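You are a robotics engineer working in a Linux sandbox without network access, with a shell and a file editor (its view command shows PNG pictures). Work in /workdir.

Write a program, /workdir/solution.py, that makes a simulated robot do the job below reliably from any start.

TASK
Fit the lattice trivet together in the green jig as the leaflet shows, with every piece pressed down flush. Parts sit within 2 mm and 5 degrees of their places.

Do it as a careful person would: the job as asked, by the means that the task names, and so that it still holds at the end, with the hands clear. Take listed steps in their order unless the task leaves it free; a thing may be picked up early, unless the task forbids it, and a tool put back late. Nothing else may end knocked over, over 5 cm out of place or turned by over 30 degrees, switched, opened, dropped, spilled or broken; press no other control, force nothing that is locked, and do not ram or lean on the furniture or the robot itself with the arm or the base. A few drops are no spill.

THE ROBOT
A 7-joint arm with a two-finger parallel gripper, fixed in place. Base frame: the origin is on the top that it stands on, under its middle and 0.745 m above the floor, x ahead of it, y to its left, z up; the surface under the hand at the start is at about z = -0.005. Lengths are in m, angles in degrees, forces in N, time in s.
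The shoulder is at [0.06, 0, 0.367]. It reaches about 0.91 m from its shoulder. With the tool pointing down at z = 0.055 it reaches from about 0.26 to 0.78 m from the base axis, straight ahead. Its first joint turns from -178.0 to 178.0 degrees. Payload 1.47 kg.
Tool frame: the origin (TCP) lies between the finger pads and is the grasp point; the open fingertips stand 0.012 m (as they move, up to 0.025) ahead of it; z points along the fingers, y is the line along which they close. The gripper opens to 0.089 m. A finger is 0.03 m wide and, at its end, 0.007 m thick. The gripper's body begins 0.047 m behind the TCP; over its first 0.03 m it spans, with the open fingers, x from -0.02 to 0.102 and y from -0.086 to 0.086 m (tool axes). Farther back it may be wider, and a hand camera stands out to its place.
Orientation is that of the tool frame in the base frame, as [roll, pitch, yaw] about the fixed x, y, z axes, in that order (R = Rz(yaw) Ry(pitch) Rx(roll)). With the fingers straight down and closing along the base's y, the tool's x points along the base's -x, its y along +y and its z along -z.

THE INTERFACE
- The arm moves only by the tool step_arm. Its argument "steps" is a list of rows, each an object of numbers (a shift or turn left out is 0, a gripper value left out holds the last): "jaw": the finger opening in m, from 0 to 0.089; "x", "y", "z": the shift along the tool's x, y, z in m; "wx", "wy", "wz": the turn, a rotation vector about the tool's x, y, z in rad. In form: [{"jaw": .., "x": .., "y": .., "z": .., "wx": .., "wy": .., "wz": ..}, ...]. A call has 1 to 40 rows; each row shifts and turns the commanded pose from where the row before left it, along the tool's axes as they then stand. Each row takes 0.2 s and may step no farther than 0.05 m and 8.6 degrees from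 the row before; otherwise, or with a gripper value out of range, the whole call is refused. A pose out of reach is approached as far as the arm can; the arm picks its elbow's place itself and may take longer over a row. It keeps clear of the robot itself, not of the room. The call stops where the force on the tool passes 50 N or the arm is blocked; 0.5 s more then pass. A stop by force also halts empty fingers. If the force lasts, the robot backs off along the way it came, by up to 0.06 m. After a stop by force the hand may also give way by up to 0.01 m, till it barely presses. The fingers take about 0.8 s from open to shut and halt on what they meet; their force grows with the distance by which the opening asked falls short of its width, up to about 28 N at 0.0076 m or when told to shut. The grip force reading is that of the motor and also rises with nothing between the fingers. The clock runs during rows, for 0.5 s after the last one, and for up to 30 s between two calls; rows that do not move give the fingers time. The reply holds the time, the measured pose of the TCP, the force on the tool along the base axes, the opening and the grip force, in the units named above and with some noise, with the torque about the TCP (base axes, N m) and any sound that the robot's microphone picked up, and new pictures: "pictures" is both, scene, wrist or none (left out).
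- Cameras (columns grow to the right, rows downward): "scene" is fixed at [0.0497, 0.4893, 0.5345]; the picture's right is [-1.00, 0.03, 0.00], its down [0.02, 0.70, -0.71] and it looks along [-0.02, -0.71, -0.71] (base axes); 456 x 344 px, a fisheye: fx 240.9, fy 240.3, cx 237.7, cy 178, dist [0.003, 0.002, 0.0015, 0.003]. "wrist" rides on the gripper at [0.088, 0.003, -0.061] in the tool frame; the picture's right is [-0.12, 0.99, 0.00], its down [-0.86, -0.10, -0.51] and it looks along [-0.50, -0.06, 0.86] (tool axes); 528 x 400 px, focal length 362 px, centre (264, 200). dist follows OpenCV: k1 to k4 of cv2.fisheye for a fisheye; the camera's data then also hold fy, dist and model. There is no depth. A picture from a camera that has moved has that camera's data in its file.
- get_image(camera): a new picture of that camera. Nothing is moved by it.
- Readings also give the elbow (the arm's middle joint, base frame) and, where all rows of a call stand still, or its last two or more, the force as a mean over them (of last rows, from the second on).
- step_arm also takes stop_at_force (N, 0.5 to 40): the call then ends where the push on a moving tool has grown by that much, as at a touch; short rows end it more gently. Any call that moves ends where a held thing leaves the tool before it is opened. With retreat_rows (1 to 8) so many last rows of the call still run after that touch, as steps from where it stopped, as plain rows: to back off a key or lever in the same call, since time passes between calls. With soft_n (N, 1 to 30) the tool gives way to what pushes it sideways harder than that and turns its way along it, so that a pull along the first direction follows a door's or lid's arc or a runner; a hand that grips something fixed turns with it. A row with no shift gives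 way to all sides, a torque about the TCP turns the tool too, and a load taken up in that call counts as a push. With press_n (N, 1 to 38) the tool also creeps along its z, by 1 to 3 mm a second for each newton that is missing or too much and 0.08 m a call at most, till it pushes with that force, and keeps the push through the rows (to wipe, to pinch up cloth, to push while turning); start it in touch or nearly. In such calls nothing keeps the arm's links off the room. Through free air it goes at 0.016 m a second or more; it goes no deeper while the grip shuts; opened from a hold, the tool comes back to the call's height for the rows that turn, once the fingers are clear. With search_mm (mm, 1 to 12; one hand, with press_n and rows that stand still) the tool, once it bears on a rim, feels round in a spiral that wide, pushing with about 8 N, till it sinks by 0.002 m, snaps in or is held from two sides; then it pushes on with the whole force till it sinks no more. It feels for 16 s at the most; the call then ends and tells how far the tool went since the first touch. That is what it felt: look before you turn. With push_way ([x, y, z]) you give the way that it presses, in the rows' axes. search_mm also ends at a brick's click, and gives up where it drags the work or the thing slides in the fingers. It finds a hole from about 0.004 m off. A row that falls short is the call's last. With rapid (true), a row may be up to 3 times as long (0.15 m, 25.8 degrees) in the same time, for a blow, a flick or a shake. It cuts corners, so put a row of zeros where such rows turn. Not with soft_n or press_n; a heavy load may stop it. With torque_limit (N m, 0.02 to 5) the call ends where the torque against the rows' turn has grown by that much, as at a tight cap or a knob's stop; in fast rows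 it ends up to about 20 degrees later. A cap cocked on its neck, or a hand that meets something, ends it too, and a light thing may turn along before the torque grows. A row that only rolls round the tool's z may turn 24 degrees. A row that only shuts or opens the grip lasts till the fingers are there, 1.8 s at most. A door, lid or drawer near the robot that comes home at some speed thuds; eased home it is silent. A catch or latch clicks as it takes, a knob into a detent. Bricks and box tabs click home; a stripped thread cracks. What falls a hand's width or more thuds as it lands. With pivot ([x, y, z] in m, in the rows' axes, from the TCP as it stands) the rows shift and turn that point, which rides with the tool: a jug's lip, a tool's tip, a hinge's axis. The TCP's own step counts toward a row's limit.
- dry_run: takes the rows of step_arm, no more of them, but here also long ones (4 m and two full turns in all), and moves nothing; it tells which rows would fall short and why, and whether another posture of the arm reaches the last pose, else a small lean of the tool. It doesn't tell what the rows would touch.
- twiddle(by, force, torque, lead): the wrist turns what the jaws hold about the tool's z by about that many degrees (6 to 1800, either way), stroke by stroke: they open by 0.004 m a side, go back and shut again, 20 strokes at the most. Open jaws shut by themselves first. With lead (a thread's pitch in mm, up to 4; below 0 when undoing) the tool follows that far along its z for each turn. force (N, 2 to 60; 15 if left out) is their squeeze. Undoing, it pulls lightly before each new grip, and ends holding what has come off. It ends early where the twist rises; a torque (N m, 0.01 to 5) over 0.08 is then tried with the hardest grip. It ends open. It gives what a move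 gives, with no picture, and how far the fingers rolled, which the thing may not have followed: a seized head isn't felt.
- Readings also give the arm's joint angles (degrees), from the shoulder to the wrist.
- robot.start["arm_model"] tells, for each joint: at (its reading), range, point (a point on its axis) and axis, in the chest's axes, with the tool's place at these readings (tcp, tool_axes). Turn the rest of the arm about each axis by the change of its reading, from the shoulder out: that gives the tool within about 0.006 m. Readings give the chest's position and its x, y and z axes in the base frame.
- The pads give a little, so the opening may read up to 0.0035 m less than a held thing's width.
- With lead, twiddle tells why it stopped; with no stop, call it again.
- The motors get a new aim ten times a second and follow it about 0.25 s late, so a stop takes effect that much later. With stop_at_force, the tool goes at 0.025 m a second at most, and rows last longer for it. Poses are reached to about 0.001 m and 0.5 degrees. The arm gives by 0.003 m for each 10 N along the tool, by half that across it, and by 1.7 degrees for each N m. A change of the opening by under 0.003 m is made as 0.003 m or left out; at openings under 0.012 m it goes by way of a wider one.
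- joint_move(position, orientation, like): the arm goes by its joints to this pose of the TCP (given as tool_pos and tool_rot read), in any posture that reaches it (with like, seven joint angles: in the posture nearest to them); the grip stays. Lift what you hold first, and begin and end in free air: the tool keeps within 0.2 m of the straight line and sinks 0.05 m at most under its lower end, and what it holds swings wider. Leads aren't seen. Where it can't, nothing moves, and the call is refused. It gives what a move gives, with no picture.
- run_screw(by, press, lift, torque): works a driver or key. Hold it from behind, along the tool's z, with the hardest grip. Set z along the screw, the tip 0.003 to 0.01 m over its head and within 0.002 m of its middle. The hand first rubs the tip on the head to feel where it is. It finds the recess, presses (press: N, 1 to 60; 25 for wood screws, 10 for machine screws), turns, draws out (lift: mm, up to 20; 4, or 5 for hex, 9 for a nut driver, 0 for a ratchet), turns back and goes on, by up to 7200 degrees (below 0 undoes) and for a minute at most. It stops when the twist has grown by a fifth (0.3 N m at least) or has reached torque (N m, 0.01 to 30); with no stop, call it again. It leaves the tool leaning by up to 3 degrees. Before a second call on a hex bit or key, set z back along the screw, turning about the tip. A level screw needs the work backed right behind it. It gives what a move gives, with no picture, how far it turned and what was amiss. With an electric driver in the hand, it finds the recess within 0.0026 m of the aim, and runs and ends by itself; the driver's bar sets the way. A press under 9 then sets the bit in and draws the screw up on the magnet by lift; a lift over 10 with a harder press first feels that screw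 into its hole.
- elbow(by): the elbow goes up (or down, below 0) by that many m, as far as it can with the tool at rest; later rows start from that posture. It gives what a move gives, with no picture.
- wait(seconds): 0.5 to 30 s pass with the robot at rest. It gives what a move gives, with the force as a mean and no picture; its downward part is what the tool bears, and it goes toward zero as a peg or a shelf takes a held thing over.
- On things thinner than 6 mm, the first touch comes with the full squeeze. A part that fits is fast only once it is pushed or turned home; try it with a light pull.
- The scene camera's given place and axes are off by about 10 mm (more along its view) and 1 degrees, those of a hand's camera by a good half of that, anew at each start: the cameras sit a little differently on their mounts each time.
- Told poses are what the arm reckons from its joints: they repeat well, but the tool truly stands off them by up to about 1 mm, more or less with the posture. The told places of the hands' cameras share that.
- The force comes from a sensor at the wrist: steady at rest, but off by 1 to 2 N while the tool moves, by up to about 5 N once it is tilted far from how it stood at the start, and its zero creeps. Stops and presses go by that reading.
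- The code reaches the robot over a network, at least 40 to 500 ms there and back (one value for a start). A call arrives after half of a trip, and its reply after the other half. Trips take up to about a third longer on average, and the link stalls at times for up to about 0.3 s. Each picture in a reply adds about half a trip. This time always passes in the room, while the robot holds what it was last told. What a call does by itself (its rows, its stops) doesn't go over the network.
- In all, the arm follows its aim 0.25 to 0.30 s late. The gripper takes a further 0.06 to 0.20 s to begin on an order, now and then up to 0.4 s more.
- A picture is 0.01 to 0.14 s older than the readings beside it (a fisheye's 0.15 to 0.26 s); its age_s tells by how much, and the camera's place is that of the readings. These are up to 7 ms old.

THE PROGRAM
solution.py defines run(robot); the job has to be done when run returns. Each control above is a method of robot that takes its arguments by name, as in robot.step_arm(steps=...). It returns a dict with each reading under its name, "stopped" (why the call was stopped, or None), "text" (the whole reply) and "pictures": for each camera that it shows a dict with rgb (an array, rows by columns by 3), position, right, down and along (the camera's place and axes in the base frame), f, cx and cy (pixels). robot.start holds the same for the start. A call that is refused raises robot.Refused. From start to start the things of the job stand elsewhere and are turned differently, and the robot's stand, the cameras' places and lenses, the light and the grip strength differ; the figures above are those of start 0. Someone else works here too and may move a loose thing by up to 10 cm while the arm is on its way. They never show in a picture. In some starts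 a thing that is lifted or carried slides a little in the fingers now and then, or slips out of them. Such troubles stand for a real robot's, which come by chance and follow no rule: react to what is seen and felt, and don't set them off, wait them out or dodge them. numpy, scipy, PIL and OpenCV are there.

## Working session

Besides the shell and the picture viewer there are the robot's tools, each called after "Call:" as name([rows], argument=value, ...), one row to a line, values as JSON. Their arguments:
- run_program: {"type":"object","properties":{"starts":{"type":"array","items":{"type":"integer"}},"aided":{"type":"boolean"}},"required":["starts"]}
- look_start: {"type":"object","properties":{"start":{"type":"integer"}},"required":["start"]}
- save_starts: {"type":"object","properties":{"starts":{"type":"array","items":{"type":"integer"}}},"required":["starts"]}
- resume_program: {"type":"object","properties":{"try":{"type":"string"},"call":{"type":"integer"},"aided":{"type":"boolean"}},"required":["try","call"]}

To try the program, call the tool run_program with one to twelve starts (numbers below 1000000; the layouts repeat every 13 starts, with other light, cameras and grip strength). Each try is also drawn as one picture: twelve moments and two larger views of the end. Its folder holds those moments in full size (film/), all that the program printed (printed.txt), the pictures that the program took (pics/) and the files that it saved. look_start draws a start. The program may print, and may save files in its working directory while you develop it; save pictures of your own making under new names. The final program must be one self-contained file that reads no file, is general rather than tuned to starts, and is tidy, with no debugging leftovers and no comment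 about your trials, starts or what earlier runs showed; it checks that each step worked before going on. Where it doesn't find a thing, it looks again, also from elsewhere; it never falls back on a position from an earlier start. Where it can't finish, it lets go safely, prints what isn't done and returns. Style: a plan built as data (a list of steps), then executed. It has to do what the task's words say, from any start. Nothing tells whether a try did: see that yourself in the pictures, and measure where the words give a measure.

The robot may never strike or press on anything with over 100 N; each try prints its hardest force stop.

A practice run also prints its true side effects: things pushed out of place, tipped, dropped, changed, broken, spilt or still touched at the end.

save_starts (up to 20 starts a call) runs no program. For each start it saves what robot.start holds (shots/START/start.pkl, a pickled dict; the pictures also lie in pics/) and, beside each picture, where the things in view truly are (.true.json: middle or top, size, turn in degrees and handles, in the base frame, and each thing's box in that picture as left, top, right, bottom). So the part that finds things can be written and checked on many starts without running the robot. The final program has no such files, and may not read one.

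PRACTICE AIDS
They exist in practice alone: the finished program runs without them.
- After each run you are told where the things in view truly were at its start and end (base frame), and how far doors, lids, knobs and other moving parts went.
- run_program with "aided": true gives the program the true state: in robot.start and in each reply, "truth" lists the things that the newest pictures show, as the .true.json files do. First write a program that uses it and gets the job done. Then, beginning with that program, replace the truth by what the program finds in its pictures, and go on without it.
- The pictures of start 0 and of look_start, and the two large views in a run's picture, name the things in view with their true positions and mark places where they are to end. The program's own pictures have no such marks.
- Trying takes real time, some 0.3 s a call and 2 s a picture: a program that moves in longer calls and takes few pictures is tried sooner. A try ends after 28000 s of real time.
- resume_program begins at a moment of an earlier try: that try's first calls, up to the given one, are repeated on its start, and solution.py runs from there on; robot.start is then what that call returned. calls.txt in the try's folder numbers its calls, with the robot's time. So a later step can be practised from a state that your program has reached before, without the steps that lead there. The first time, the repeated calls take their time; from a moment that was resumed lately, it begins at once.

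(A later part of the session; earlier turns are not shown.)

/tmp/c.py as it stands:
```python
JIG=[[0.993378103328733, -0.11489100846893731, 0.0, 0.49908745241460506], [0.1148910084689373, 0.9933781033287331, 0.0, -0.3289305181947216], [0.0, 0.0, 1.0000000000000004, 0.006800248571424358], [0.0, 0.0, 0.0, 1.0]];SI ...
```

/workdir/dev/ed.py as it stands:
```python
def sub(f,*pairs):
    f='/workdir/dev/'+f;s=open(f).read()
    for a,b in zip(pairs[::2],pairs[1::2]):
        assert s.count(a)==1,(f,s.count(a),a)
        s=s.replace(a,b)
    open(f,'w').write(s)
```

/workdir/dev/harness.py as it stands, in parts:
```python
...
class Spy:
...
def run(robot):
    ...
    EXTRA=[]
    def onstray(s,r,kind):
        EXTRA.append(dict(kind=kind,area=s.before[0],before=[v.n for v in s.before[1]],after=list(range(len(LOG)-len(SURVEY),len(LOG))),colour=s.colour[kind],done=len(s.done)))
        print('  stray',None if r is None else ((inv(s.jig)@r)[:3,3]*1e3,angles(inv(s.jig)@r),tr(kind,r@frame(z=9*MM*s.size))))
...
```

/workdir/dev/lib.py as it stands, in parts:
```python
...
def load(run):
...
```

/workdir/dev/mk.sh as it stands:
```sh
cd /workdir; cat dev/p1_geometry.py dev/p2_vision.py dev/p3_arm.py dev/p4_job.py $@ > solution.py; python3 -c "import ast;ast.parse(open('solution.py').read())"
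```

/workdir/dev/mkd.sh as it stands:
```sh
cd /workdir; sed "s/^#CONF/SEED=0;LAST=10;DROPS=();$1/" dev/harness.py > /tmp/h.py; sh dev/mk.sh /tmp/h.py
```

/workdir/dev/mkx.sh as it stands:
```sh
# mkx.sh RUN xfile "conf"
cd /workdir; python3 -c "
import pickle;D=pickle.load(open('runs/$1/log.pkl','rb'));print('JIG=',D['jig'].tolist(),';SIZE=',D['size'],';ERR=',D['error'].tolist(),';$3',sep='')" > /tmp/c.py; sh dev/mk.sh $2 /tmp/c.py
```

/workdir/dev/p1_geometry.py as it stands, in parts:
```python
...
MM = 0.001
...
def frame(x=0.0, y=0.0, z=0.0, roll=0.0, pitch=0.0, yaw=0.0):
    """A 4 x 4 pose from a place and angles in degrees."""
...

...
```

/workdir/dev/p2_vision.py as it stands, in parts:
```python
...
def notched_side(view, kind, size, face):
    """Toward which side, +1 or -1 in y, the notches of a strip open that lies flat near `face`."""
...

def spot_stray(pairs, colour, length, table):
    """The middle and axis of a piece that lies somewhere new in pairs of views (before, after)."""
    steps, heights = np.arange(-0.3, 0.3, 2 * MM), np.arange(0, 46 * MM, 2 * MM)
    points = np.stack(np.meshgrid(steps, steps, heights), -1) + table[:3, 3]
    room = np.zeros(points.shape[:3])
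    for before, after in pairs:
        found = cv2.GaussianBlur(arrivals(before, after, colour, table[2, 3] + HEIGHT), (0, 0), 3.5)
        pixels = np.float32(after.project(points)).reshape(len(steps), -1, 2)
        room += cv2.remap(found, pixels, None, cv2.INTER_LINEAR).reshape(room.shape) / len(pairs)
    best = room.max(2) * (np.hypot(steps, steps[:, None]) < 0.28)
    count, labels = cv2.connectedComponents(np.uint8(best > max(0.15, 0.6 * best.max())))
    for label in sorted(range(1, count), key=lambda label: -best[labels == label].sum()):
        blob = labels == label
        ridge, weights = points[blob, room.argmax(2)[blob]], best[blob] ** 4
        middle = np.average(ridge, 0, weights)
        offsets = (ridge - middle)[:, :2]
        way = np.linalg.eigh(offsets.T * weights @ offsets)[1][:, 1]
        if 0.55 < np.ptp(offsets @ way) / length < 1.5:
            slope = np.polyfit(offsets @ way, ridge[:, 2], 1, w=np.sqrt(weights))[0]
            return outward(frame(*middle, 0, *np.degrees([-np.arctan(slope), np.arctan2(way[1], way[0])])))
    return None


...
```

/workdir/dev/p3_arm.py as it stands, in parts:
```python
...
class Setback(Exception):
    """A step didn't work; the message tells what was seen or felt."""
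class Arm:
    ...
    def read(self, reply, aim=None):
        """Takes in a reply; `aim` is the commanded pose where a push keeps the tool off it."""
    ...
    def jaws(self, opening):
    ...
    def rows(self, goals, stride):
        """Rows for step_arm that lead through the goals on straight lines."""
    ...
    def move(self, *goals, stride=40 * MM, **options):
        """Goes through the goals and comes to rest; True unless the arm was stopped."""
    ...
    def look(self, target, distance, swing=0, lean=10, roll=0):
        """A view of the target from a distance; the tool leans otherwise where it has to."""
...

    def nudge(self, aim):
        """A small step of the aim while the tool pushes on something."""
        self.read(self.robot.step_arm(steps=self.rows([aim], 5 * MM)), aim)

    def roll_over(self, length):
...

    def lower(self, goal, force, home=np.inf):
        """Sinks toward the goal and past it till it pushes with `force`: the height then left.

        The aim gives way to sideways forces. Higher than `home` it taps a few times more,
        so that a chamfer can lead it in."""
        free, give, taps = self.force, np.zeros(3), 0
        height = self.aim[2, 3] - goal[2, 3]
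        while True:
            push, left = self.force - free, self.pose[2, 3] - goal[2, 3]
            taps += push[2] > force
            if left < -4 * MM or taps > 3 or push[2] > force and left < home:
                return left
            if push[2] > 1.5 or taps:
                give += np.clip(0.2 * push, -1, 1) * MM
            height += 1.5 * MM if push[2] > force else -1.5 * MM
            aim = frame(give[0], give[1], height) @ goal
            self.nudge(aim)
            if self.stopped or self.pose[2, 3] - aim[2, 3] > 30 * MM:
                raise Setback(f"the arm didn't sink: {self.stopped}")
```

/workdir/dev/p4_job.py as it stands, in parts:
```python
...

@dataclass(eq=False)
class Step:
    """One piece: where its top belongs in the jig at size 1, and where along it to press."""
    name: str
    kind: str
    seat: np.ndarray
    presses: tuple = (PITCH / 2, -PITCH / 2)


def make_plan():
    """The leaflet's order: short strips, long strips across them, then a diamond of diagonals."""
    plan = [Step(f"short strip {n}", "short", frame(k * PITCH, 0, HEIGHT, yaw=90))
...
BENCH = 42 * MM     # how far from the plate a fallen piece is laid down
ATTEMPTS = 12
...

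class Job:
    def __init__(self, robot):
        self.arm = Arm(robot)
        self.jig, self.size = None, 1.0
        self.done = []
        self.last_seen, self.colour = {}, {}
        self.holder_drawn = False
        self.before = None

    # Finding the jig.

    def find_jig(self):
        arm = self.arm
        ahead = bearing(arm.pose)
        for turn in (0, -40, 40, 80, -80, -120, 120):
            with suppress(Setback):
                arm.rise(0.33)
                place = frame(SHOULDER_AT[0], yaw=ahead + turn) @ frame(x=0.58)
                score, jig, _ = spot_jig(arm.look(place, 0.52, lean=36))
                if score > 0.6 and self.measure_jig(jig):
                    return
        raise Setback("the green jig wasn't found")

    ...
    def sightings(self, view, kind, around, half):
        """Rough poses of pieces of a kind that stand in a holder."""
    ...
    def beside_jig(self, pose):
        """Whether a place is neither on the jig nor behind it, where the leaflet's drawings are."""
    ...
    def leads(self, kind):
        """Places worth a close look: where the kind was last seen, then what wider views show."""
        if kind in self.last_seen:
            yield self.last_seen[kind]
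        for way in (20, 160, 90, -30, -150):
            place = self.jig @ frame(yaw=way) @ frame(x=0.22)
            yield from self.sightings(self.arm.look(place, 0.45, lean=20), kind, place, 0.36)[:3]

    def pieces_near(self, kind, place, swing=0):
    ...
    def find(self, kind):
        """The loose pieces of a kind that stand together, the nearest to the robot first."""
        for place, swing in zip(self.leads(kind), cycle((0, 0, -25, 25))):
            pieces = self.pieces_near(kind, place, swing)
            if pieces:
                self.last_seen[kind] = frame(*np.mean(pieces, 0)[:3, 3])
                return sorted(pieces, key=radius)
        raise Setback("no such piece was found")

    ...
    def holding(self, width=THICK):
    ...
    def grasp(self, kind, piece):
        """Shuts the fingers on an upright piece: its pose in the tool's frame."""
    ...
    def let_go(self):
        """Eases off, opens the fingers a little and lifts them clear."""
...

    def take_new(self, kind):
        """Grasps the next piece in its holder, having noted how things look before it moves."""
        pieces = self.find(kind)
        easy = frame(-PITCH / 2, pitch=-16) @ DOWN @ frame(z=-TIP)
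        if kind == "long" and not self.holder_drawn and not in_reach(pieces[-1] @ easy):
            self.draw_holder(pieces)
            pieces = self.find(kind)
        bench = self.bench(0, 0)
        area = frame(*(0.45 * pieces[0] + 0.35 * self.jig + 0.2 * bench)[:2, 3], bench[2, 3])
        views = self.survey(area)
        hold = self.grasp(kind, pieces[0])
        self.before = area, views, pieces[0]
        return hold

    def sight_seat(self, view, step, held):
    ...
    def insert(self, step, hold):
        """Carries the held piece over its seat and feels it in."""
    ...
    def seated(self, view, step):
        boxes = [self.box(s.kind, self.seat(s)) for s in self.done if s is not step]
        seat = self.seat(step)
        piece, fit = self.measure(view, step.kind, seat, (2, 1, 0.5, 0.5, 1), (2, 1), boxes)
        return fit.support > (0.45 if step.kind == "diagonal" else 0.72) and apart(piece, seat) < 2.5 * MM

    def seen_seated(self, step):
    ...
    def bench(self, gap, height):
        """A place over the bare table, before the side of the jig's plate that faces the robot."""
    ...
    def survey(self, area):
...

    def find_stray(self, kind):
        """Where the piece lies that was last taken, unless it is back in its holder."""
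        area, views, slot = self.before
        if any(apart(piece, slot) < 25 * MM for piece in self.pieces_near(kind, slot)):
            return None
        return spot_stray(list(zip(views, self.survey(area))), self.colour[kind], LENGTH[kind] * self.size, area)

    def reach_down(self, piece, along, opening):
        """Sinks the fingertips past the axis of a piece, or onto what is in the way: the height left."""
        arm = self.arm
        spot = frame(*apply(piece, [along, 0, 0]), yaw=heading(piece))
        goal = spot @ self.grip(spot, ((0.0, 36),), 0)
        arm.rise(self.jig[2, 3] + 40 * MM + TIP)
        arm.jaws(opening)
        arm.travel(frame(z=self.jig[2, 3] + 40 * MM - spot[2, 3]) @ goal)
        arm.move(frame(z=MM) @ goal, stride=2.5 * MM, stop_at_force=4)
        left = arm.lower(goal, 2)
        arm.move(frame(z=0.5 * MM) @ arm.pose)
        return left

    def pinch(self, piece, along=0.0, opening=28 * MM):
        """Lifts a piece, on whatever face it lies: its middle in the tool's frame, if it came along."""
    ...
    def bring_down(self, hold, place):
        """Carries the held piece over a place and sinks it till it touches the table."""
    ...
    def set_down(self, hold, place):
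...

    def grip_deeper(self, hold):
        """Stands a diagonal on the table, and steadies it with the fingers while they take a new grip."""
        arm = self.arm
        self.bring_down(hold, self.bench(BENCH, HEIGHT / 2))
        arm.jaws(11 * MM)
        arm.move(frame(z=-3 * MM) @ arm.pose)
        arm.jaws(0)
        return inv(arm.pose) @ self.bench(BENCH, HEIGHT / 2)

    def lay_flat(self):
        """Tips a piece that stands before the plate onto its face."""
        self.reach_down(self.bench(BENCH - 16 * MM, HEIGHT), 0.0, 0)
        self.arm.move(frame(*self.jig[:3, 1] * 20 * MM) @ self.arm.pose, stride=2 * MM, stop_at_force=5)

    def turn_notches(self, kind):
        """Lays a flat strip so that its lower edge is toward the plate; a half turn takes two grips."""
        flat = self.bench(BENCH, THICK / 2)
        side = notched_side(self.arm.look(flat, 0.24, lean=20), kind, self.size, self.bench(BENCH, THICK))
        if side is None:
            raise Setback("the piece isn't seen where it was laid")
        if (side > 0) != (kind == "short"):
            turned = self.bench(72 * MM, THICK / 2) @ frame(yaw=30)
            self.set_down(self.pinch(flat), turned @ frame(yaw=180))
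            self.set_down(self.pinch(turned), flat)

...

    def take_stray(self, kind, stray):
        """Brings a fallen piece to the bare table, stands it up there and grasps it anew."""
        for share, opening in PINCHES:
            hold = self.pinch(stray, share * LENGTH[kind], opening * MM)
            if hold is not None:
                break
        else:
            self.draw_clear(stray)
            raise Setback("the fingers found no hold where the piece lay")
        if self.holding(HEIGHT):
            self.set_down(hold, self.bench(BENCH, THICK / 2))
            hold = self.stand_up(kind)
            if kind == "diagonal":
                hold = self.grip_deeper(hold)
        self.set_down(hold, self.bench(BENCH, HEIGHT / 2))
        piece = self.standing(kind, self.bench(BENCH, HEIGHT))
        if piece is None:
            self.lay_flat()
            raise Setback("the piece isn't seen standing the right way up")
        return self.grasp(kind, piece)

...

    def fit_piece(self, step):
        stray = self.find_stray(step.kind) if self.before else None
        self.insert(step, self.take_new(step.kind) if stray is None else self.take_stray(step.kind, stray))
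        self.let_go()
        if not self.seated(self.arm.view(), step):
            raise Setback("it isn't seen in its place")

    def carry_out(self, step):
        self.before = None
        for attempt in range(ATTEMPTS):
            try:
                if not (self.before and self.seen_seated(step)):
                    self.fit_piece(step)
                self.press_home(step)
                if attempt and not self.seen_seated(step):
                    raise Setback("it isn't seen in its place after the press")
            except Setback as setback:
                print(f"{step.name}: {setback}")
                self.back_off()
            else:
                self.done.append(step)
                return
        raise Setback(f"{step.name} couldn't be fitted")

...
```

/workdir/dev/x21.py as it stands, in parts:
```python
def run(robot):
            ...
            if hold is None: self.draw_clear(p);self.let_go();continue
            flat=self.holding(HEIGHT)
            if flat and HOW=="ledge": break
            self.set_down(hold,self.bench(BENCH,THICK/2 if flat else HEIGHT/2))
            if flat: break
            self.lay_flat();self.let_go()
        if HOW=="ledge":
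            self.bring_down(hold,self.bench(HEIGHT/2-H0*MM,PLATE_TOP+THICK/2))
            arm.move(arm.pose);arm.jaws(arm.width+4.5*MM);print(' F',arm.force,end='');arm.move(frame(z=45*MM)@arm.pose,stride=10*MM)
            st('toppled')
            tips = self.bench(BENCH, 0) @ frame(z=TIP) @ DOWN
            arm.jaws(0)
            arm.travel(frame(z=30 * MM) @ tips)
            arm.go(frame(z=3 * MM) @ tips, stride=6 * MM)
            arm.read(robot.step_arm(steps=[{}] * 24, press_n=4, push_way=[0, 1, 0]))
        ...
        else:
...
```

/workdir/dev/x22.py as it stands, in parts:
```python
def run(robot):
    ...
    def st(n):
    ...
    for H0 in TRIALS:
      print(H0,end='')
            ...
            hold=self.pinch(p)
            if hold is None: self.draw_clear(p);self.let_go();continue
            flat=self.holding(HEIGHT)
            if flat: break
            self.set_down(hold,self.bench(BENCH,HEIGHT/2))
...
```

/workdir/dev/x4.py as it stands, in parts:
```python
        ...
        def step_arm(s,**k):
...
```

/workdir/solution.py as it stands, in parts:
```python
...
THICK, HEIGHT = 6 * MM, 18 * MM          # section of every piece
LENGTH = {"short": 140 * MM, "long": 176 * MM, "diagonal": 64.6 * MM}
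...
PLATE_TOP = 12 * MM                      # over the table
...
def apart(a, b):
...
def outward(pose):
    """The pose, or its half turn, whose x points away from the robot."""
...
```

```bash
cd /workdir && grep -B3 "  side" runs/059_start20[0-5]/out.txt | grep "view\|side" | cut -c6-100; grep "=====\|jig True" runs/059_start20[345]/out.txt | cut -c6-130;  sh dev/mkx.sh 059_start201 dev/x22.py 'KIND="short trivet";DEEP=0;TRIALS=[6,6,6,6,7,7,5,5]'
```

```text
059_start200/out.txt- view 38 call 291 t 417.6 [-0.5, 10.5, -18.1, 149.3, 51.2, 1.1, -43.7]
059_start200/out.txt:  side -1
059_start201/out.txt- view 38 call 284 t 397.3 [-44.1, -2.8, 6.7, 159.8, 3.1, 8.0, -3.8]
059_start201/out.txt:  side 1
059_start202/out.txt- view 18 call 123 t 166.9 [52.0, 15.8, -24.4, 142.1, 40.4, 4.7, -29.6]
059_start202/out.txt:  side 1
059_start202/out.txt- view 83 call 749 t 1019.9 [52.6, 15.8, -25.0, 142.0, 40.9, 5.1, -29.8]
059_start202/out.txt:  side 1
059_start203/out.txt- view 18 call 124 t 189.6 [-69.0, 6.8, 38.8, 153.8, -42.2, 1.3, 31.9]
059_start203/out.txt:  side 1
059_start203/out.txt- view 55 call 449 t 672.8 [-69.8, 6.6, 39.9, 154.0, -40.3, 1.7, 30.3]
059_start203/out.txt:  side 1
059_start203/out.txt- view 62 call 642 t 974.2 [-69.6, 6.8, 39.6, 153.9, -40.5, 1.5, 30.6]
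059_start203/out.txt:  side 1
059_start203/out.txt- view 84 call 929 t 1401.0 [-69.3, 6.5, 39.2, 154.1, -40.3, 1.4, 30.4]
059_start203/out.txt:  side -1
059_start204/out.txt- view 38 call 287 t 396.2 [3.8, 6.4, -29.6, 153.4, 50.1, 1.5, -43.9]
059_start204/out.txt:  side 1
059_start204/out.txt- view 45 call 403 t 555.8 [4.7, 6.4, -30.7, 153.4, 49.1, 1.8, -43.0]
059_start204/out.txt:  side 1
059_start204/out.txt- view 61 call 579 t 793.0 [2.4, 6.2, -28.2, 153.6, 49.0, 1.2, -43.0]
059_start204/out.txt:  side 1
059_start204/out.txt- view 83 call 890 t 1216.2 [3.4, 6.4, -29.4, 153.5, 48.3, 1.5, -42.2]
059_start204/out.txt:  side -1
059_start205/out.txt- view 18 call 136 t 191.1 [-67.6, 13.4, 32.8, 145.2, -43.2, 5.0, 31.1]
059_start205/out.txt:  side 1
059_start205/out.txt- view 40 call 355 t 495.0 [-67.5, 13.4, 33.0, 145.2, -41.8, 5.3, 30.1]
059_start205/out.txt:  side 1
059_start205/out.txt- view 46 call 559 t 745.3 [-67.4, 13.4, 32.7, 145.3, -41.8, 5.0, 30.2]
059_start205/out.txt:  side 1
059_start205/out.txt- view 85 call 950 t 1275.2 [-67.1, 13.3, 32.2, 145.5, -42.6, 4.5, 30.9]
059_start205/out.txt:  side -1
059_start203/out.txt:  jig True (array([ 520.  , -307.86,    7.3 ]), np.float64(6.871527671984644)) 0.9821613491677542 [ 3.7 
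059_start203/out.txt:===== short strip 1 call 38
059_start203/out.txt:===== short strip 2 call 212
059_start203/out.txt:===== short strip 3 call 267
059_start203/out.txt:===== long strip 1 call 361
059_start203/out.txt:===== long strip 2 call 785
059_start203/out.txt:===== long strip 3 call 846
059_start204/out.txt:  jig True (array([ 456.76, -371.69,    7.2 ]), np.float64(0.3204043109414403)) 0.950643582462312 [-4.28
059_start204/out.txt:===== short strip 1 call 31
059_start204/out.txt:===== short strip 2 call 152
059_start204/out.txt:===== short strip 3 call 206
059_start204/out.txt:===== long strip 1 call 492
059_start204/out.txt:===== long strip 2 call 747
059_start204/out.txt:===== long strip 3 call 810
059_start205/out.txt:  jig True (array([ 493.97, -346.6 ,    9.1 ]), np.float64(2.210397266456553)) 1.021100953336521 [-3.18 
059_start205/out.txt:===== short strip 1 call 36
059_start205/out.txt:===== short strip 2 call 222
059_start205/out.txt:===== short strip 3 call 277
059_start205/out.txt:===== long strip 1 call 646
059_start205/out.txt:===== long strip 2 call 807
059_start205/out.txt:===== long strip 3 call 870
```

Call:
resume_program(try="059_start201", call=284, aided=true)

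```text
start 201: the program ran to its end; ended at 1173 s after 542 calls; force stops 0; side effects: none; picture: runs/070_start201/film.png
truly, at the start (base frame, m): short trivet strip middle [0.594, -0.237, 0.012], turned -161.0 degrees; long trivet strip middle [0.656, -0.481, 0.012], turned -9.0 degrees; short trivet strip middle [0.609, -0.282, 0.012], turned -161.0 degrees; long trivet strip middle [0.648, -0.528, 0.012], turned -9.0 degrees; short trivet strip middle [0.625, -0.327, 0.012], turned -161.0 degrees; long trivet strip middle [0.64, -0.575, 0.012], turned -9.0 degrees; pale diagonal middle [0.188, -0.278, 0.012], turned 171.0 degrees; pale diagonal middle [0.182, -0.325, 0.012], turned -8.0 degrees; pale diagonal middle [0.176, -0.372, 0.012], turned -8.0 degrees; pale diagonal middle [0.169, -0.419, 0.012], turned -8.0 degrees; diagonal holder middle [0.179, -0.349, 0.0], turned 172.0 degrees; leaflet middle [0.234, -0.571, 0.118], turned 172.0 degrees; short strip holder middle [0.609, -0.282, 0.0], turned -161.0 degrees; worn sleeve middle [-0.031, -0.275, 0.027], turned 141.0 degrees
truly, at the end (base frame, m): short trivet strip middle [0.313, -0.376, 0.014], turned 84.0 degrees; long trivet strip middle [0.656, -0.481, 0.012], turned -9.0 degrees; short trivet strip middle [0.367, -0.383, 0.014], turned 84.0 degrees; long trivet strip middle [0.648, -0.528, 0.012], turned -9.0 degrees; short trivet strip middle [0.383, -0.231, -0.005], turned 173.0 degrees; long trivet strip middle [0.64, -0.575, 0.012], turned -9.0 degrees; pale diagonal middle [0.188, -0.278, 0.012], turned 171.0 degrees; pale diagonal middle [0.182, -0.325, 0.012], turned -8.0 degrees; pale diagonal middle [0.176, -0.372, 0.012], turned -8.0 degrees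; pale diagonal middle [0.169, -0.419, 0.012], turned -8.0 degrees; short strip holder middle [0.609, -0.282, 0.0], turned -161.0 degrees; diagonal holder middle [0.179, -0.349, 0.0], turned 172.0 degrees; leaflet middle [0.234, -0.571, 0.118], turned 172.0 degrees; long strip holder middle [0.648, -0.528, 0.0], turned 171.0 degrees; worn sleeve middle [-0.031, -0.275, 0.027], turned 141.0 degrees
6  toppled [0. 0. 0.] None w 6.4  OK [0. 0. 0.] None
6  toppled [ 0.5 11.7 10.4] 0 w 6.4  OK [ 1.  42.9 10.4] 0
6  toppled [ 0.7  9.7 10.4] 180 w 6.4  OK [0. 0. 0.] None
6  toppled [ 0.5 11.7 10.4] 0 w 6.4  OK [-0.1 43.8 10.4] 0
7  toppled [ 1.6  1.7 16.4] 90 w 24.3
7  toppled [-0.3  0.5 16.4] 90 w 24.3
5  toppled [-0.4 10.6 10.4] 180 w 6.4  OK [-0.1 43.8 10.4] 180
5  toppled [ 0.4 12.7 10.4] 0 w 6.4  OK [ 0.  42.8 10.4] 0
```

```bash
cd /workdir && sh dev/mkx.sh 059_start202 dev/x22.py 'KIND="long trivet";DEEP=0;TRIALS=[6,6,6,6,7,7,5,5]'
```

```text
(no output)
```

Call:
resume_program(try="059_start202", call=749, aided=true)

```text
start 202: the program ran to its end; ended at 1761 s after 530 calls; force stops 0; side effects: none; picture: runs/071_start202/film.png
truly, at the start (base frame, m): short trivet strip middle [0.572, 0.396, 0.011], turned -171.0 degrees; long trivet strip middle [0.816, 0.203, 0.011], turned 14.0 degrees; short trivet strip middle [0.578, 0.355, 0.011], turned -171.0 degrees; long trivet strip middle [0.826, 0.162, 0.011], turned 14.0 degrees; short trivet strip middle [0.584, 0.314, 0.011], turned -171.0 degrees; long trivet strip middle [0.837, 0.122, 0.011], turned 14.0 degrees; pale diagonal middle [0.318, 0.121, 0.011], turned 36.0 degrees; pale diagonal middle [0.342, 0.087, 0.011], turned 36.0 degrees; pale diagonal middle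 [0.367, 0.053, 0.011], turned 36.0 degrees; pale diagonal middle [0.391, 0.019, 0.011], turned 36.0 degrees; short strip holder middle [0.578, 0.355, 0.001], turned -171.0 degrees; diagonal holder middle [0.355, 0.07, 0.001], turned -144.0 degrees
truly, at the end (base frame, m): short trivet strip middle [0.655, 0.099, 0.013], turned 130.0 degrees; long trivet strip middle [0.618, 0.068, 0.013], turned 40.0 degrees; short trivet strip middle [0.618, 0.068, 0.013], turned 130.0 degrees; long trivet strip middle [0.649, 0.031, 0.013], turned 40.0 degrees; short trivet strip middle [0.581, 0.037, 0.013], turned 130.0 degrees; long trivet strip middle [0.528, 0.177, -0.004], turned 40.0 degrees; pale diagonal middle [0.318, 0.121, 0.011], turned 36.0 degrees; pale diagonal middle [0.342, 0.087, 0.011], turned 36.0 degrees; pale diagonal middle [0.367, 0.053, 0.011], turned 36.0 degrees; pale diagonal middle [0.391, 0.019, 0.011], turned 36.0 degrees; short strip holder middle [0.578, 0.355, 0.001], turned -172.0 degrees; diagonal holder middle [0.355, 0.07, 0.001], turned -144.0 degrees; long strip holder middle [0.827, 0.17, 0.001], turned -159.0 degrees; leaflet middle [0.7, -0.143, 0.118], turned -144.0 degrees; worn sleeve middle [0.248, -0.13, 0.03], turned -167.0 degrees
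6  toppled [0.2 9.3 8.8] 0 w 5.7  OK [-0.1 37.   8.8] 0
6  toppled [0.5 6.5 8.8] 180 w 5.7  OK [0. 0. 0.] None
6  toppled [0.2 9.3 8.8] 0 w 5.7  OK [ 0.4 39.1  8.8] 0
6  toppled [ 0.1 10.7  8.8] 180 w 5.7  OK [0. 0. 0.] None
7  toppled [ 0.9 10.1  8.8] 0 w 5.7  OK [ 0.6 37.7  8.8] 0
7  toppled [2.5 7.4 8.8] 180 w 5.7  OK [ 3.2 39.4  8.8] 180
5  toppled [ 0.9 10.1  8.8] 0 w 5.7  OK [ 1.2 38.5  8.8] 0
5  toppled [0. 0. 0.] None w 5.7  OK [ 1.1 39.9  8.8] 180
```

```bash
cd /workdir && python3 - <<'E'
s=open('dev/x22.py').read()
s=s.replace("""        self.let_go()
        st('toppled')
        hold = self.pinch(self.bench(7*MM, 13 * MM), opening=24 * MM)""","""        arm.move(arm.pose);arm.jaws(arm.width+4.5*MM)
        arm.move(frame(*self.jig[:3,1]*4*MM)@arm.pose,stride=0.5*MM)
        arm.move(frame(z=45*MM)@arm.pose,stride=10*MM)
        st('toppled')
        hold = self.pinch(self.bench(8*MM, 13 * MM), opening=26 * MM)""")
open('dev/x23.py','w').write(s)
E
sh dev/mkx.sh 059_start201 dev/x23.py 'KIND="short trivet";DEEP=0;TRIALS=[7,7,8,8,6,6,5,5,4,4]'
```

```text
(no output)
```

Call:
resume_program(try="059_start201", call=284, aided=true)

```text
start 201: the program ran to its end; ended at 1362 s after 661 calls; force stops 0; side effects: none; picture: runs/072_start201/film.png
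truly, at the start (base frame, m): short trivet strip middle [0.594, -0.237, 0.012], turned -161.0 degrees; long trivet strip middle [0.656, -0.481, 0.012], turned -9.0 degrees; short trivet strip middle [0.609, -0.282, 0.012], turned -161.0 degrees; long trivet strip middle [0.648, -0.528, 0.012], turned -9.0 degrees; short trivet strip middle [0.625, -0.327, 0.012], turned -161.0 degrees; long trivet strip middle [0.64, -0.575, 0.012], turned -9.0 degrees; pale diagonal middle [0.188, -0.278, 0.012], turned 171.0 degrees; pale diagonal middle [0.182, -0.325, 0.012], turned -8.0 degrees; pale diagonal middle [0.176, -0.372, 0.012], turned -8.0 degrees; pale diagonal middle [0.169, -0.419, 0.012], turned -8.0 degrees; diagonal holder middle [0.179, -0.349, 0.0], turned 172.0 degrees; leaflet middle [0.234, -0.571, 0.118], turned 172.0 degrees; short strip holder middle [0.609, -0.282, 0.0], turned -161.0 degrees; worn sleeve middle [-0.031, -0.275, 0.027], turned 141.0 degrees
truly, at the end (base frame, m): short trivet strip middle [0.313, -0.376, 0.014], turned 84.0 degrees; long trivet strip middle [0.656, -0.481, 0.012], turned -9.0 degrees; short trivet strip middle [0.367, -0.382, 0.014], turned 84.0 degrees; long trivet strip middle [0.648, -0.528, 0.012], turned -9.0 degrees; short trivet strip middle [0.384, -0.233, -0.005], turned 174.0 degrees; long trivet strip middle [0.64, -0.575, 0.012], turned -9.0 degrees; pale diagonal middle [0.188, -0.278, 0.012], turned 171.0 degrees; pale diagonal middle [0.182, -0.325, 0.012], turned -8.0 degrees; pale diagonal middle [0.176, -0.372, 0.012], turned -8.0 degrees; pale diagonal middle [0.169, -0.419, 0.012], turned -8.0 degrees; short strip holder middle [0.609, -0.282, 0.0], turned -161.0 degrees; diagonal holder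 middle [0.179, -0.349, 0.0], turned 172.0 degrees; leaflet middle [0.234, -0.571, 0.118], turned 172.0 degrees; long strip holder middle [0.648, -0.528, 0.0], turned 171.0 degrees; worn sleeve middle [-0.031, -0.275, 0.027], turned 141.0 degrees
7  toppled [ 2.   6.8 11.4] 158 w 6.4  OK [0. 0. 0.] None
7  toppled [ 0.5 11.7 10.4] 0 w 6.4  OK [ 0.9 43.9 10.4] 0
8  toppled [ 0.6 10.7 10.4] 180 w 6.4  OK [0. 0. 0.] None
8  toppled [ 0.5 11.7 10.4] 0 w 6.4  OK [ 1.  42.9 10.4] 0
6  toppled [ 0.6 10.7 10.4] 180 w 6.4  OK [ 1.8 45.  10.4] 180
6  toppled [ 0.4 12.7 10.4] 0 w 6.4  OK [ 0.9 43.9 10.4] 0
5  toppled [-0.3  9.6 10.4] 180 w 6.4  OK [-0.2 44.8 10.4] 180
5  toppled [ 0.4 12.7 10.4] 0 w 6.4  OK [ 0.  42.8 10.4] 0
4  toppled [-0.4 10.6 10.4] 180 w 6.4  OK [ 0.9 43.9 10.4] 180
4  toppled [ 0.4 12.7 10.4] 0 w 6.4  OK [ 1.1 41.9 10.4] 0
```

```bash
cd /workdir && ls runs/061_start2604; grep -H "where it was seen\|fingers shut to\|no such piece" runs/*/printed.txt | sed 's/runs\///; s/\/printed.txt//' | cut -c1-80 | uniq -c | head -40; cat shots/0/pics/*wrist*.true.json | head -30
```

```text
calls.txt
film
film.png
pics
printed.txt
solution.py
      1 018_start0:long strip 1: the piece isn't where it was seen
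      1 018_start1:long strip 3: the piece isn't where it was seen
      1 018_start5:short strip 1: the piece isn't where it was seen
      1 019_start11:short strip 3: no such piece was found
      1 019_start5:long strip 3: no such piece was found
      1 019_start6:short strip 1: the piece isn't where it was seen
      1 020_start4:short strip 1: the fingers shut to 0.0 mm
      3 020_start6:short strip 1: the piece isn't where it was seen
      1 026_start2:diagonal 3: the piece isn't where it was seen
      1 026_start7:short strip 2: the fingers shut to 0.0 mm
      2 027_start0:short strip 2: the fingers shut to 0.0 mm
      1 029_start8:    raise Setback(f"the fingers shut to {arm.width / MM:.1f} mm")
      1 029_start8:<run_path>.Setback: the fingers shut to 0.0 mm
      1 032_start8:ok(3,6) ok(3,5) FAIL[19.8  0.2][4.3 0.2] w16 [45.7 -6.3 15.5] 90 the 
      4 033_start3:long strip 2: the fingers shut to 0.0 mm
      4 033_start9:long strip 3: the fingers shut to 0.0 mm
      6 041_start10:long strip 3: no such piece was found
      1 059_start202:long strip 2: the piece isn't where it was seen
     12 060_start1301:long strip 1: the piece isn't where it was seen
     12 060_start1306:long strip 2: the piece isn't where it was seen
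     12 060_start1311:long strip 3: the piece isn't where it was seen
      5 066_start214:diagonal 4: no such piece was found
{"time_s": 0.0, "things": [{"name": "short trivet strip", "centre": [0.699, -0.149, 0.014], "size": [0.142, 0.006, 0.018], "yaw": -158.0, "tilt": 0, "foot_top_z": [0.005, 0.024], "box": [37, 232, 125, 320]}, {"name": "long trivet strip", "centre": [0.712, -0.344, 0.014], "size": [0.179, 0.006, 0.018], "yaw": 11.0, "tilt": 0, "foot_top_z": [0.005, 0.024]}, {"name": "short trivet strip", "centre": [0.716, -0.191, 0.014], "size": [0.142, 0.006, 0.018], "yaw": -158.0, "tilt": 0, "foot_top_z": [0.005, 0.024], "box": [7, 248, 105, 336]}, {"name": "long trivet strip", "centre": [0.72, -0.389, 0.014], "size": [0.179, 0.006, 0.018], "yaw": 11.0, "tilt": 0, "foot_top_z": [0.005, 0.024]}, {"name": "short trivet strip", "centre": [0.71, -0.243, 0.014], "size": [0.142, 0.006, 0.018], "yaw": -157.0, "tilt": 0, "foot_top_z": [0.005, 0.024], "box": [0, 269, 64, 336]}, {"name": "long trivet strip", "centre": [0.729, -0.434, 0.014], "size": [0.179, 0.006, 0.018], "yaw": 11.0, "tilt": 0, "foot_top_z": [0.005, 0.024]}, {"name": "pale diagonal", "centre": [0.311, -0.247, 0.014], "size": [0.066, 0.006, 0.018], "yaw": -9.0, "tilt": 0, "foot_top_z": [0.005, 0.024]}, {"name": "pale diagonal", "centre": [0.303, -0.292, 0.014], "size": [0.066, 0.006, 0.018], "yaw": -9.0, "tilt": 0, "foot_top_z": [0.005, 0.024]}, {"name": "pale diagonal", "centre": [0.296, -0.337, 0.014], "size": [0.066, 0.006, 0.018], "yaw": -11.0, "tilt": 0, "foot_top_z": [0.005, 0.024]}, {"name": "pale diagonal", "centre": [0.289, -0.382, 0.014], "size": [0.066, 0.006, 0.018], "yaw": 172.0, "tilt": 0, "foot_top_z": [0.005, 0.024]}, {"name": "short strip holder", "centre": [0.716, -0.191, 0.003], "size":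 [0.112, 0.138, 0.016], "yaw": -158.0, "tilt": 0, "foot_top_z": [-0.005, 0.011], "box": [0, 229, 135, 338]}]}
```

```bash
cd /workdir && python3 - <<'E'
import pickle,glob,numpy as np
seen=set();n=0
for f in sorted(glob.glob('runs/*/log.pkl')):
    try: D=pickle.load(open(f,'rb'))
    except Exception as e: continue
    if not isinstance(D,dict) or 'log' not in D: continue
    T={}
    for e in D['log']:
        try:
            for t in e[1] or []:
                if 'holder' in t['name'] or t['name'] in('worn sleeve','leaflet'): T.setdefault(t['name'],[]).append(t['centre'])
        except Exception: pass
    if T: seen.add(f.split('start')[1][:-8])
    o={k:round(float(np.linalg.norm(np.array(v)-v[0],axis=1).max())*1e3) for k,v in T.items()}
    o={k:v for k,v in o.items() if v>(40 if 'long' in k else 8)}
    if o: print(f,o)
print(len(seen))
E
grep -B3 -A6 "where it was seen" runs/026_start2/out.txt runs/059_start202/out.txt | cut -c1-170
```

```text
runs/018_start1/log.pkl {'leaflet': 11}
runs/062_start210/log.pkl {'diagonal holder': 10}
runs/066_start214/log.pkl {'diagonal holder': 14}
48
runs/026_start2/out.txt- view 71 call 484 t 825.8 [23.5, 41.9, -135.9, 143.4, 69.5, 85.4, -77.5]
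runs/026_start2/out.txt- view 72 call 487 t 833.6 [16.2, 77.0, -80.4, 140.1, 88.5, 73.8, 36.8]
runs/026_start2/out.txt-  measure grasp diagonal [ 0.47 -0.21  0.02  0.    0.15] sup 0.59 ends 0.62 n 76 TRUE [ 0.5 -0.8 -0.6] yaw 0 tilt 0
runs/026_start2/out.txt:diagonal 3: the piece isn't where it was seen
runs/026_start2/out.txt- view 73 call 493 t 845.9 [22.3, 64.1, -98.5, 142.3, 75.7, 68.4, -52.8]
runs/026_start2/out.txt-  measure upright diagonal [-0.55 -0.76  0.15  0.    0.61] sup 1.00 ends 1.00 n 76 TRUE [-0.9  0.6 -0.5] yaw 0 tilt 0
runs/026_start2/out.txt-  measure upright diagonal [ 0.03  0.33  0.1   0.   -1.2 ] sup 1.00 ends 1.00 n 76 TRUE [ 0.6 -1.  -0.4] yaw 0 tilt 0
runs/026_start2/out.txt- view 74 call 496 t 851.9 [76.0, 100.9, -121.0, 146.9, 63.0, 74.7, -26.3]
runs/026_start2/out.txt- view 75 call 499 t 857.5 [-13.8, 56.4, -87.5, 66.8, 57.7, 100.6, -28.7]
runs/026_start2/out.txt- view 76 call 502 t 862.7 [22.9, 43.2, -135.6, 143.8, 70.3, 86.0, -77.5]
--
runs/059_start202/out.txt- view 62 call 587 t 808.7 [14.7, 33.5, -0.7, 63.3, -0.3, 68.3, 2.5]
runs/059_start202/out.txt- view 63 call 591 t 814.2 [11.0, 71.1, 2.3, 49.1, 0.0, 47.6, -9.2]
runs/059_start202/out.txt-  measure grasp long [ 1.6  -0.96 -0.01  0.    0.09] sup 0.46 ends 0.25 n 106 TRUE [-0.8 -1.9  1.4] yaw -0 tilt 16
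runs/059_start202/out.txt:long strip 2: the piece isn't where it was seen
runs/059_start202/out.txt- view 64 call 600 t 826.0 [14.4, 63.7, -0.4, 45.8, -0.2, 55.5, 1.3]
runs/059_start202/out.txt-  measure upright long [ 0.37  2.56  0.04  0.   -0.08] sup 0.48 ends 0.50 n 124 TRUE [ 0.  -3.7  1.2] yaw -1 tilt 17
runs/059_start202/out.txt-  measure upright long [ 0.53  2.09 -0.14  0.   -0.91] sup 0.69 ends 0.50 n 124 TRUE [ 0.7 -2.5  1.3] yaw -0 tilt 16
runs/059_start202/out.txt-  measure upright long [-1.15  1.36 -0.01  0.    0.15] sup 0.31 ends 0.50 n 124 TRUE [95.1 -8.4  1.2] yaw -9 tilt 17
runs/059_start202/out.txt- view 65 call 604 t 830.2 [24.4, 34.0, -1.2, 70.7, -0.1, 55.3, 2.7]
runs/059_start202/out.txt- view 66 call 609 t 837.1 [11.2, 55.1, -0.2, 63.7, -0.4, 41.2, 1.3]
```

```bash
cd /workdir && cp dev/p4_job.py dev/old/p4_066.py && cp dev/p3_arm.py dev/old/p3_066.py && python3 - <<'E'
exec(open('/workdir/dev/ed.py').read())
def cut(f,a,b,new=''):
    s=open('/workdir/dev/'+f).read();i=s.index(a);j=s.index(b,i);open('/workdir/dev/'+f,'w').write(s[:i]+new+s[j:])
cut('p3_arm.py','    def nudge(','    def lower(')
sub('p3_arm.py','            self.nudge(aim)\n','            self.read(self.robot.step_arm(steps=self.rows([aim], 5 * MM)), aim)\n')
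cut('p4_job.py','    def grip_deeper(','    def lay_flat(')
cut('p4_job.py','    def turn_notches(','    def take_stray(','''    def lift_flat(self, kind):
        """Lifts the piece that lies flat before the plate, with its upper edge toward the plate."""
        flat = self.bench(BENCH, THICK / 2)
        if kind != "diagonal":
            side = notched_side(self.arm.look(flat, 0.24, lean=20), kind, self.size, self.bench(BENCH, THICK))
            if side is None:
                raise Setback("the piece isn't seen where it was laid")
            if (side > 0) == (kind == "short"):
                # The half turn takes two grips.
                turned = self.bench(72 * MM, THICK / 2) @ frame(yaw=30)
                self.set_down(self.pinch(flat), turned @ frame(yaw=180))
                return self.pinch(turned)
        return self.pinch(flat)

    def stand_up(self, kind):
        """Tips a flat piece over the plate's rim, so that it comes to stand, and lifts it by its faces."""
        arm = self.arm
        self.bring_down(self.lift_flat(kind), self.bench(2.5 * MM, PLATE_TOP + THICK / 2))
        arm.move(arm.pose)
        arm.jaws(arm.width + 4.5 * MM)
        arm.move(frame(*self.jig[:3, 1] * 4 * MM) @ arm.pose, stride=0.5 * MM)
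        hold = self.pinch(self.bench(8 * MM, 13 * MM), opening=26 * MM)
        if not self.holding():
            raise Setback("the piece couldn't be stood on edge")
        return hold @ frame(z=-4 * MM)

''')
cut('p4_job.py','    def find_stray(','    def reach_down(','''    def find_stray(self, step):
        """Where a piece lies that has left its holder, unless the one last taken is back in its slot."""
        kind = step.kind
        records = [record for record in reversed(self.records) if record.step.kind == kind]
        if records and records[0].step is step:
            slot = records[0].slot
            if any(apart(piece, slot) < 25 * MM for piece in self.pieces_near(kind, slot)):
                return None
        for record in records:
            pairs = list(zip(record.views, self.survey(record.area)))
            for stray in spot_strays(pairs, self.colour[kind], LENGTH[kind] * self.size, record.area):
                if record.step is step or self.beside_jig(stray):
                    return stray
        return None

''')
sub('p4_job.py',
'''            if kind == "diagonal":
                hold = self.grip_deeper(hold)
''','',
'''class Job:
''','''@dataclass
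class Record:
    """How an area looked just before a step's piece was taken from its slot."""
    step: Step
    slot: np.ndarray
    area: np.ndarray
    views: list


class Job:
''',
'''        self.done = []
''','''        self.done, self.records = [], []
''',
'''        self.holder_drawn = False
        self.before = None
''','''        self.holder_drawn = False
''',
'''            yield from self.sightings(self.arm.look(place, 0.45, lean=20), kind, place, 0.36)[:3]
''','''            with suppress(Setback):
                yield from self.sightings(self.arm.look(place, 0.45, lean=20), kind, place, 0.36)[:3]
''',
'''            pieces = self.pieces_near(kind, place, swing)
            if pieces:
                self.last_seen[kind] = frame(*np.mean(pieces, 0)[:3, 3])
                return sorted(pieces, key=radius)
''','''            with suppress(Setback):
                pieces = self.pieces_near(kind, place, swing)
                if pieces:
                    self.last_seen[kind] = frame(*np.mean(pieces, 0)[:3, 3])
                    return sorted(pieces, key=radius)
''',
'''    def take_new(self, kind):
        """Grasps the next piece in its holder, having noted how things look before it moves."""
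''','''    def take_new(self, step):
        """Grasps the next piece in its holder, having noted how things look before it moves."""
        kind = step.kind
''',
'''        views = self.survey(area)
        hold = self.grasp(kind, pieces[0])
        self.before = area, views, pieces[0]
        return hold
''','''        self.records.append(Record(step, pieces[0], area, self.survey(area)))
        return self.grasp(kind, pieces[0])
''',
'''    def fit_piece(self, step):
        stray = self.find_stray(step.kind) if self.before else None
        self.insert(step, self.take_new(step.kind) if stray is None else self.take_stray(step.kind, stray))
''','''    def fit_piece(self, step, stray):
        self.insert(step, self.take_new(step) if stray is None else self.take_stray(step.kind, stray))
''',
'''        self.before = None
        for attempt in range(ATTEMPTS):
            try:
                if not (self.before and self.seen_seated(step)):
                    self.fit_piece(step)
''','''        for attempt in range(ATTEMPTS):
            try:
                if not (attempt and self.seen_seated(step)):
                    self.fit_piece(step, self.find_stray(step) if attempt else None)
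''',
'(0.45 if step.kind == "diagonal"','(0.52 if step.kind == "diagonal"')
sub('p2_vision.py','def spot_stray(pairs','def spot_strays(pairs',
'"""The middle and axis of a piece that lies','"""The middle and axis of each piece that lies',
'''            return outward(frame(*middle, 0, *np.degrees([-np.arctan(slope), np.arctan2(way[1], way[0])])))
    return None
''','''            yield outward(frame(*middle, 0, *np.degrees([-np.arctan(slope), np.arctan2(way[1], way[0])])))
''')
sub('harness.py','''    def onstray(s,r,kind):
        EXTRA.append(dict(kind=kind,area=s.before[0],before=[v.n for v in s.before[1]],after''','''    def onstray(s,r,step):
        kind=step.kind
        if s.records and kind in s.colour: EXTRA.append(dict(kind=kind,area=s.records[-1].area,before=[v.n for v in s.records[-1].views],after''')
E
sh dev/mk.sh; python3 -m pyflakes solution.py 2>&1 | head; grep -n "before\b" solution.py | grep self; awk 'length>120' solution.py; wc -l solution.py; sh dev/mkd.sh "LAST=10;DROPS=(6,7,8,9);SEED=4"
```

```text
python3.13: No module named pyflakes
458:            before = self.pose
460:            if norm(apply(self.pose - before, 0.2 * np.eye(3)), axis=1).max() < 0.8 * MM:
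1063 solution.py
```

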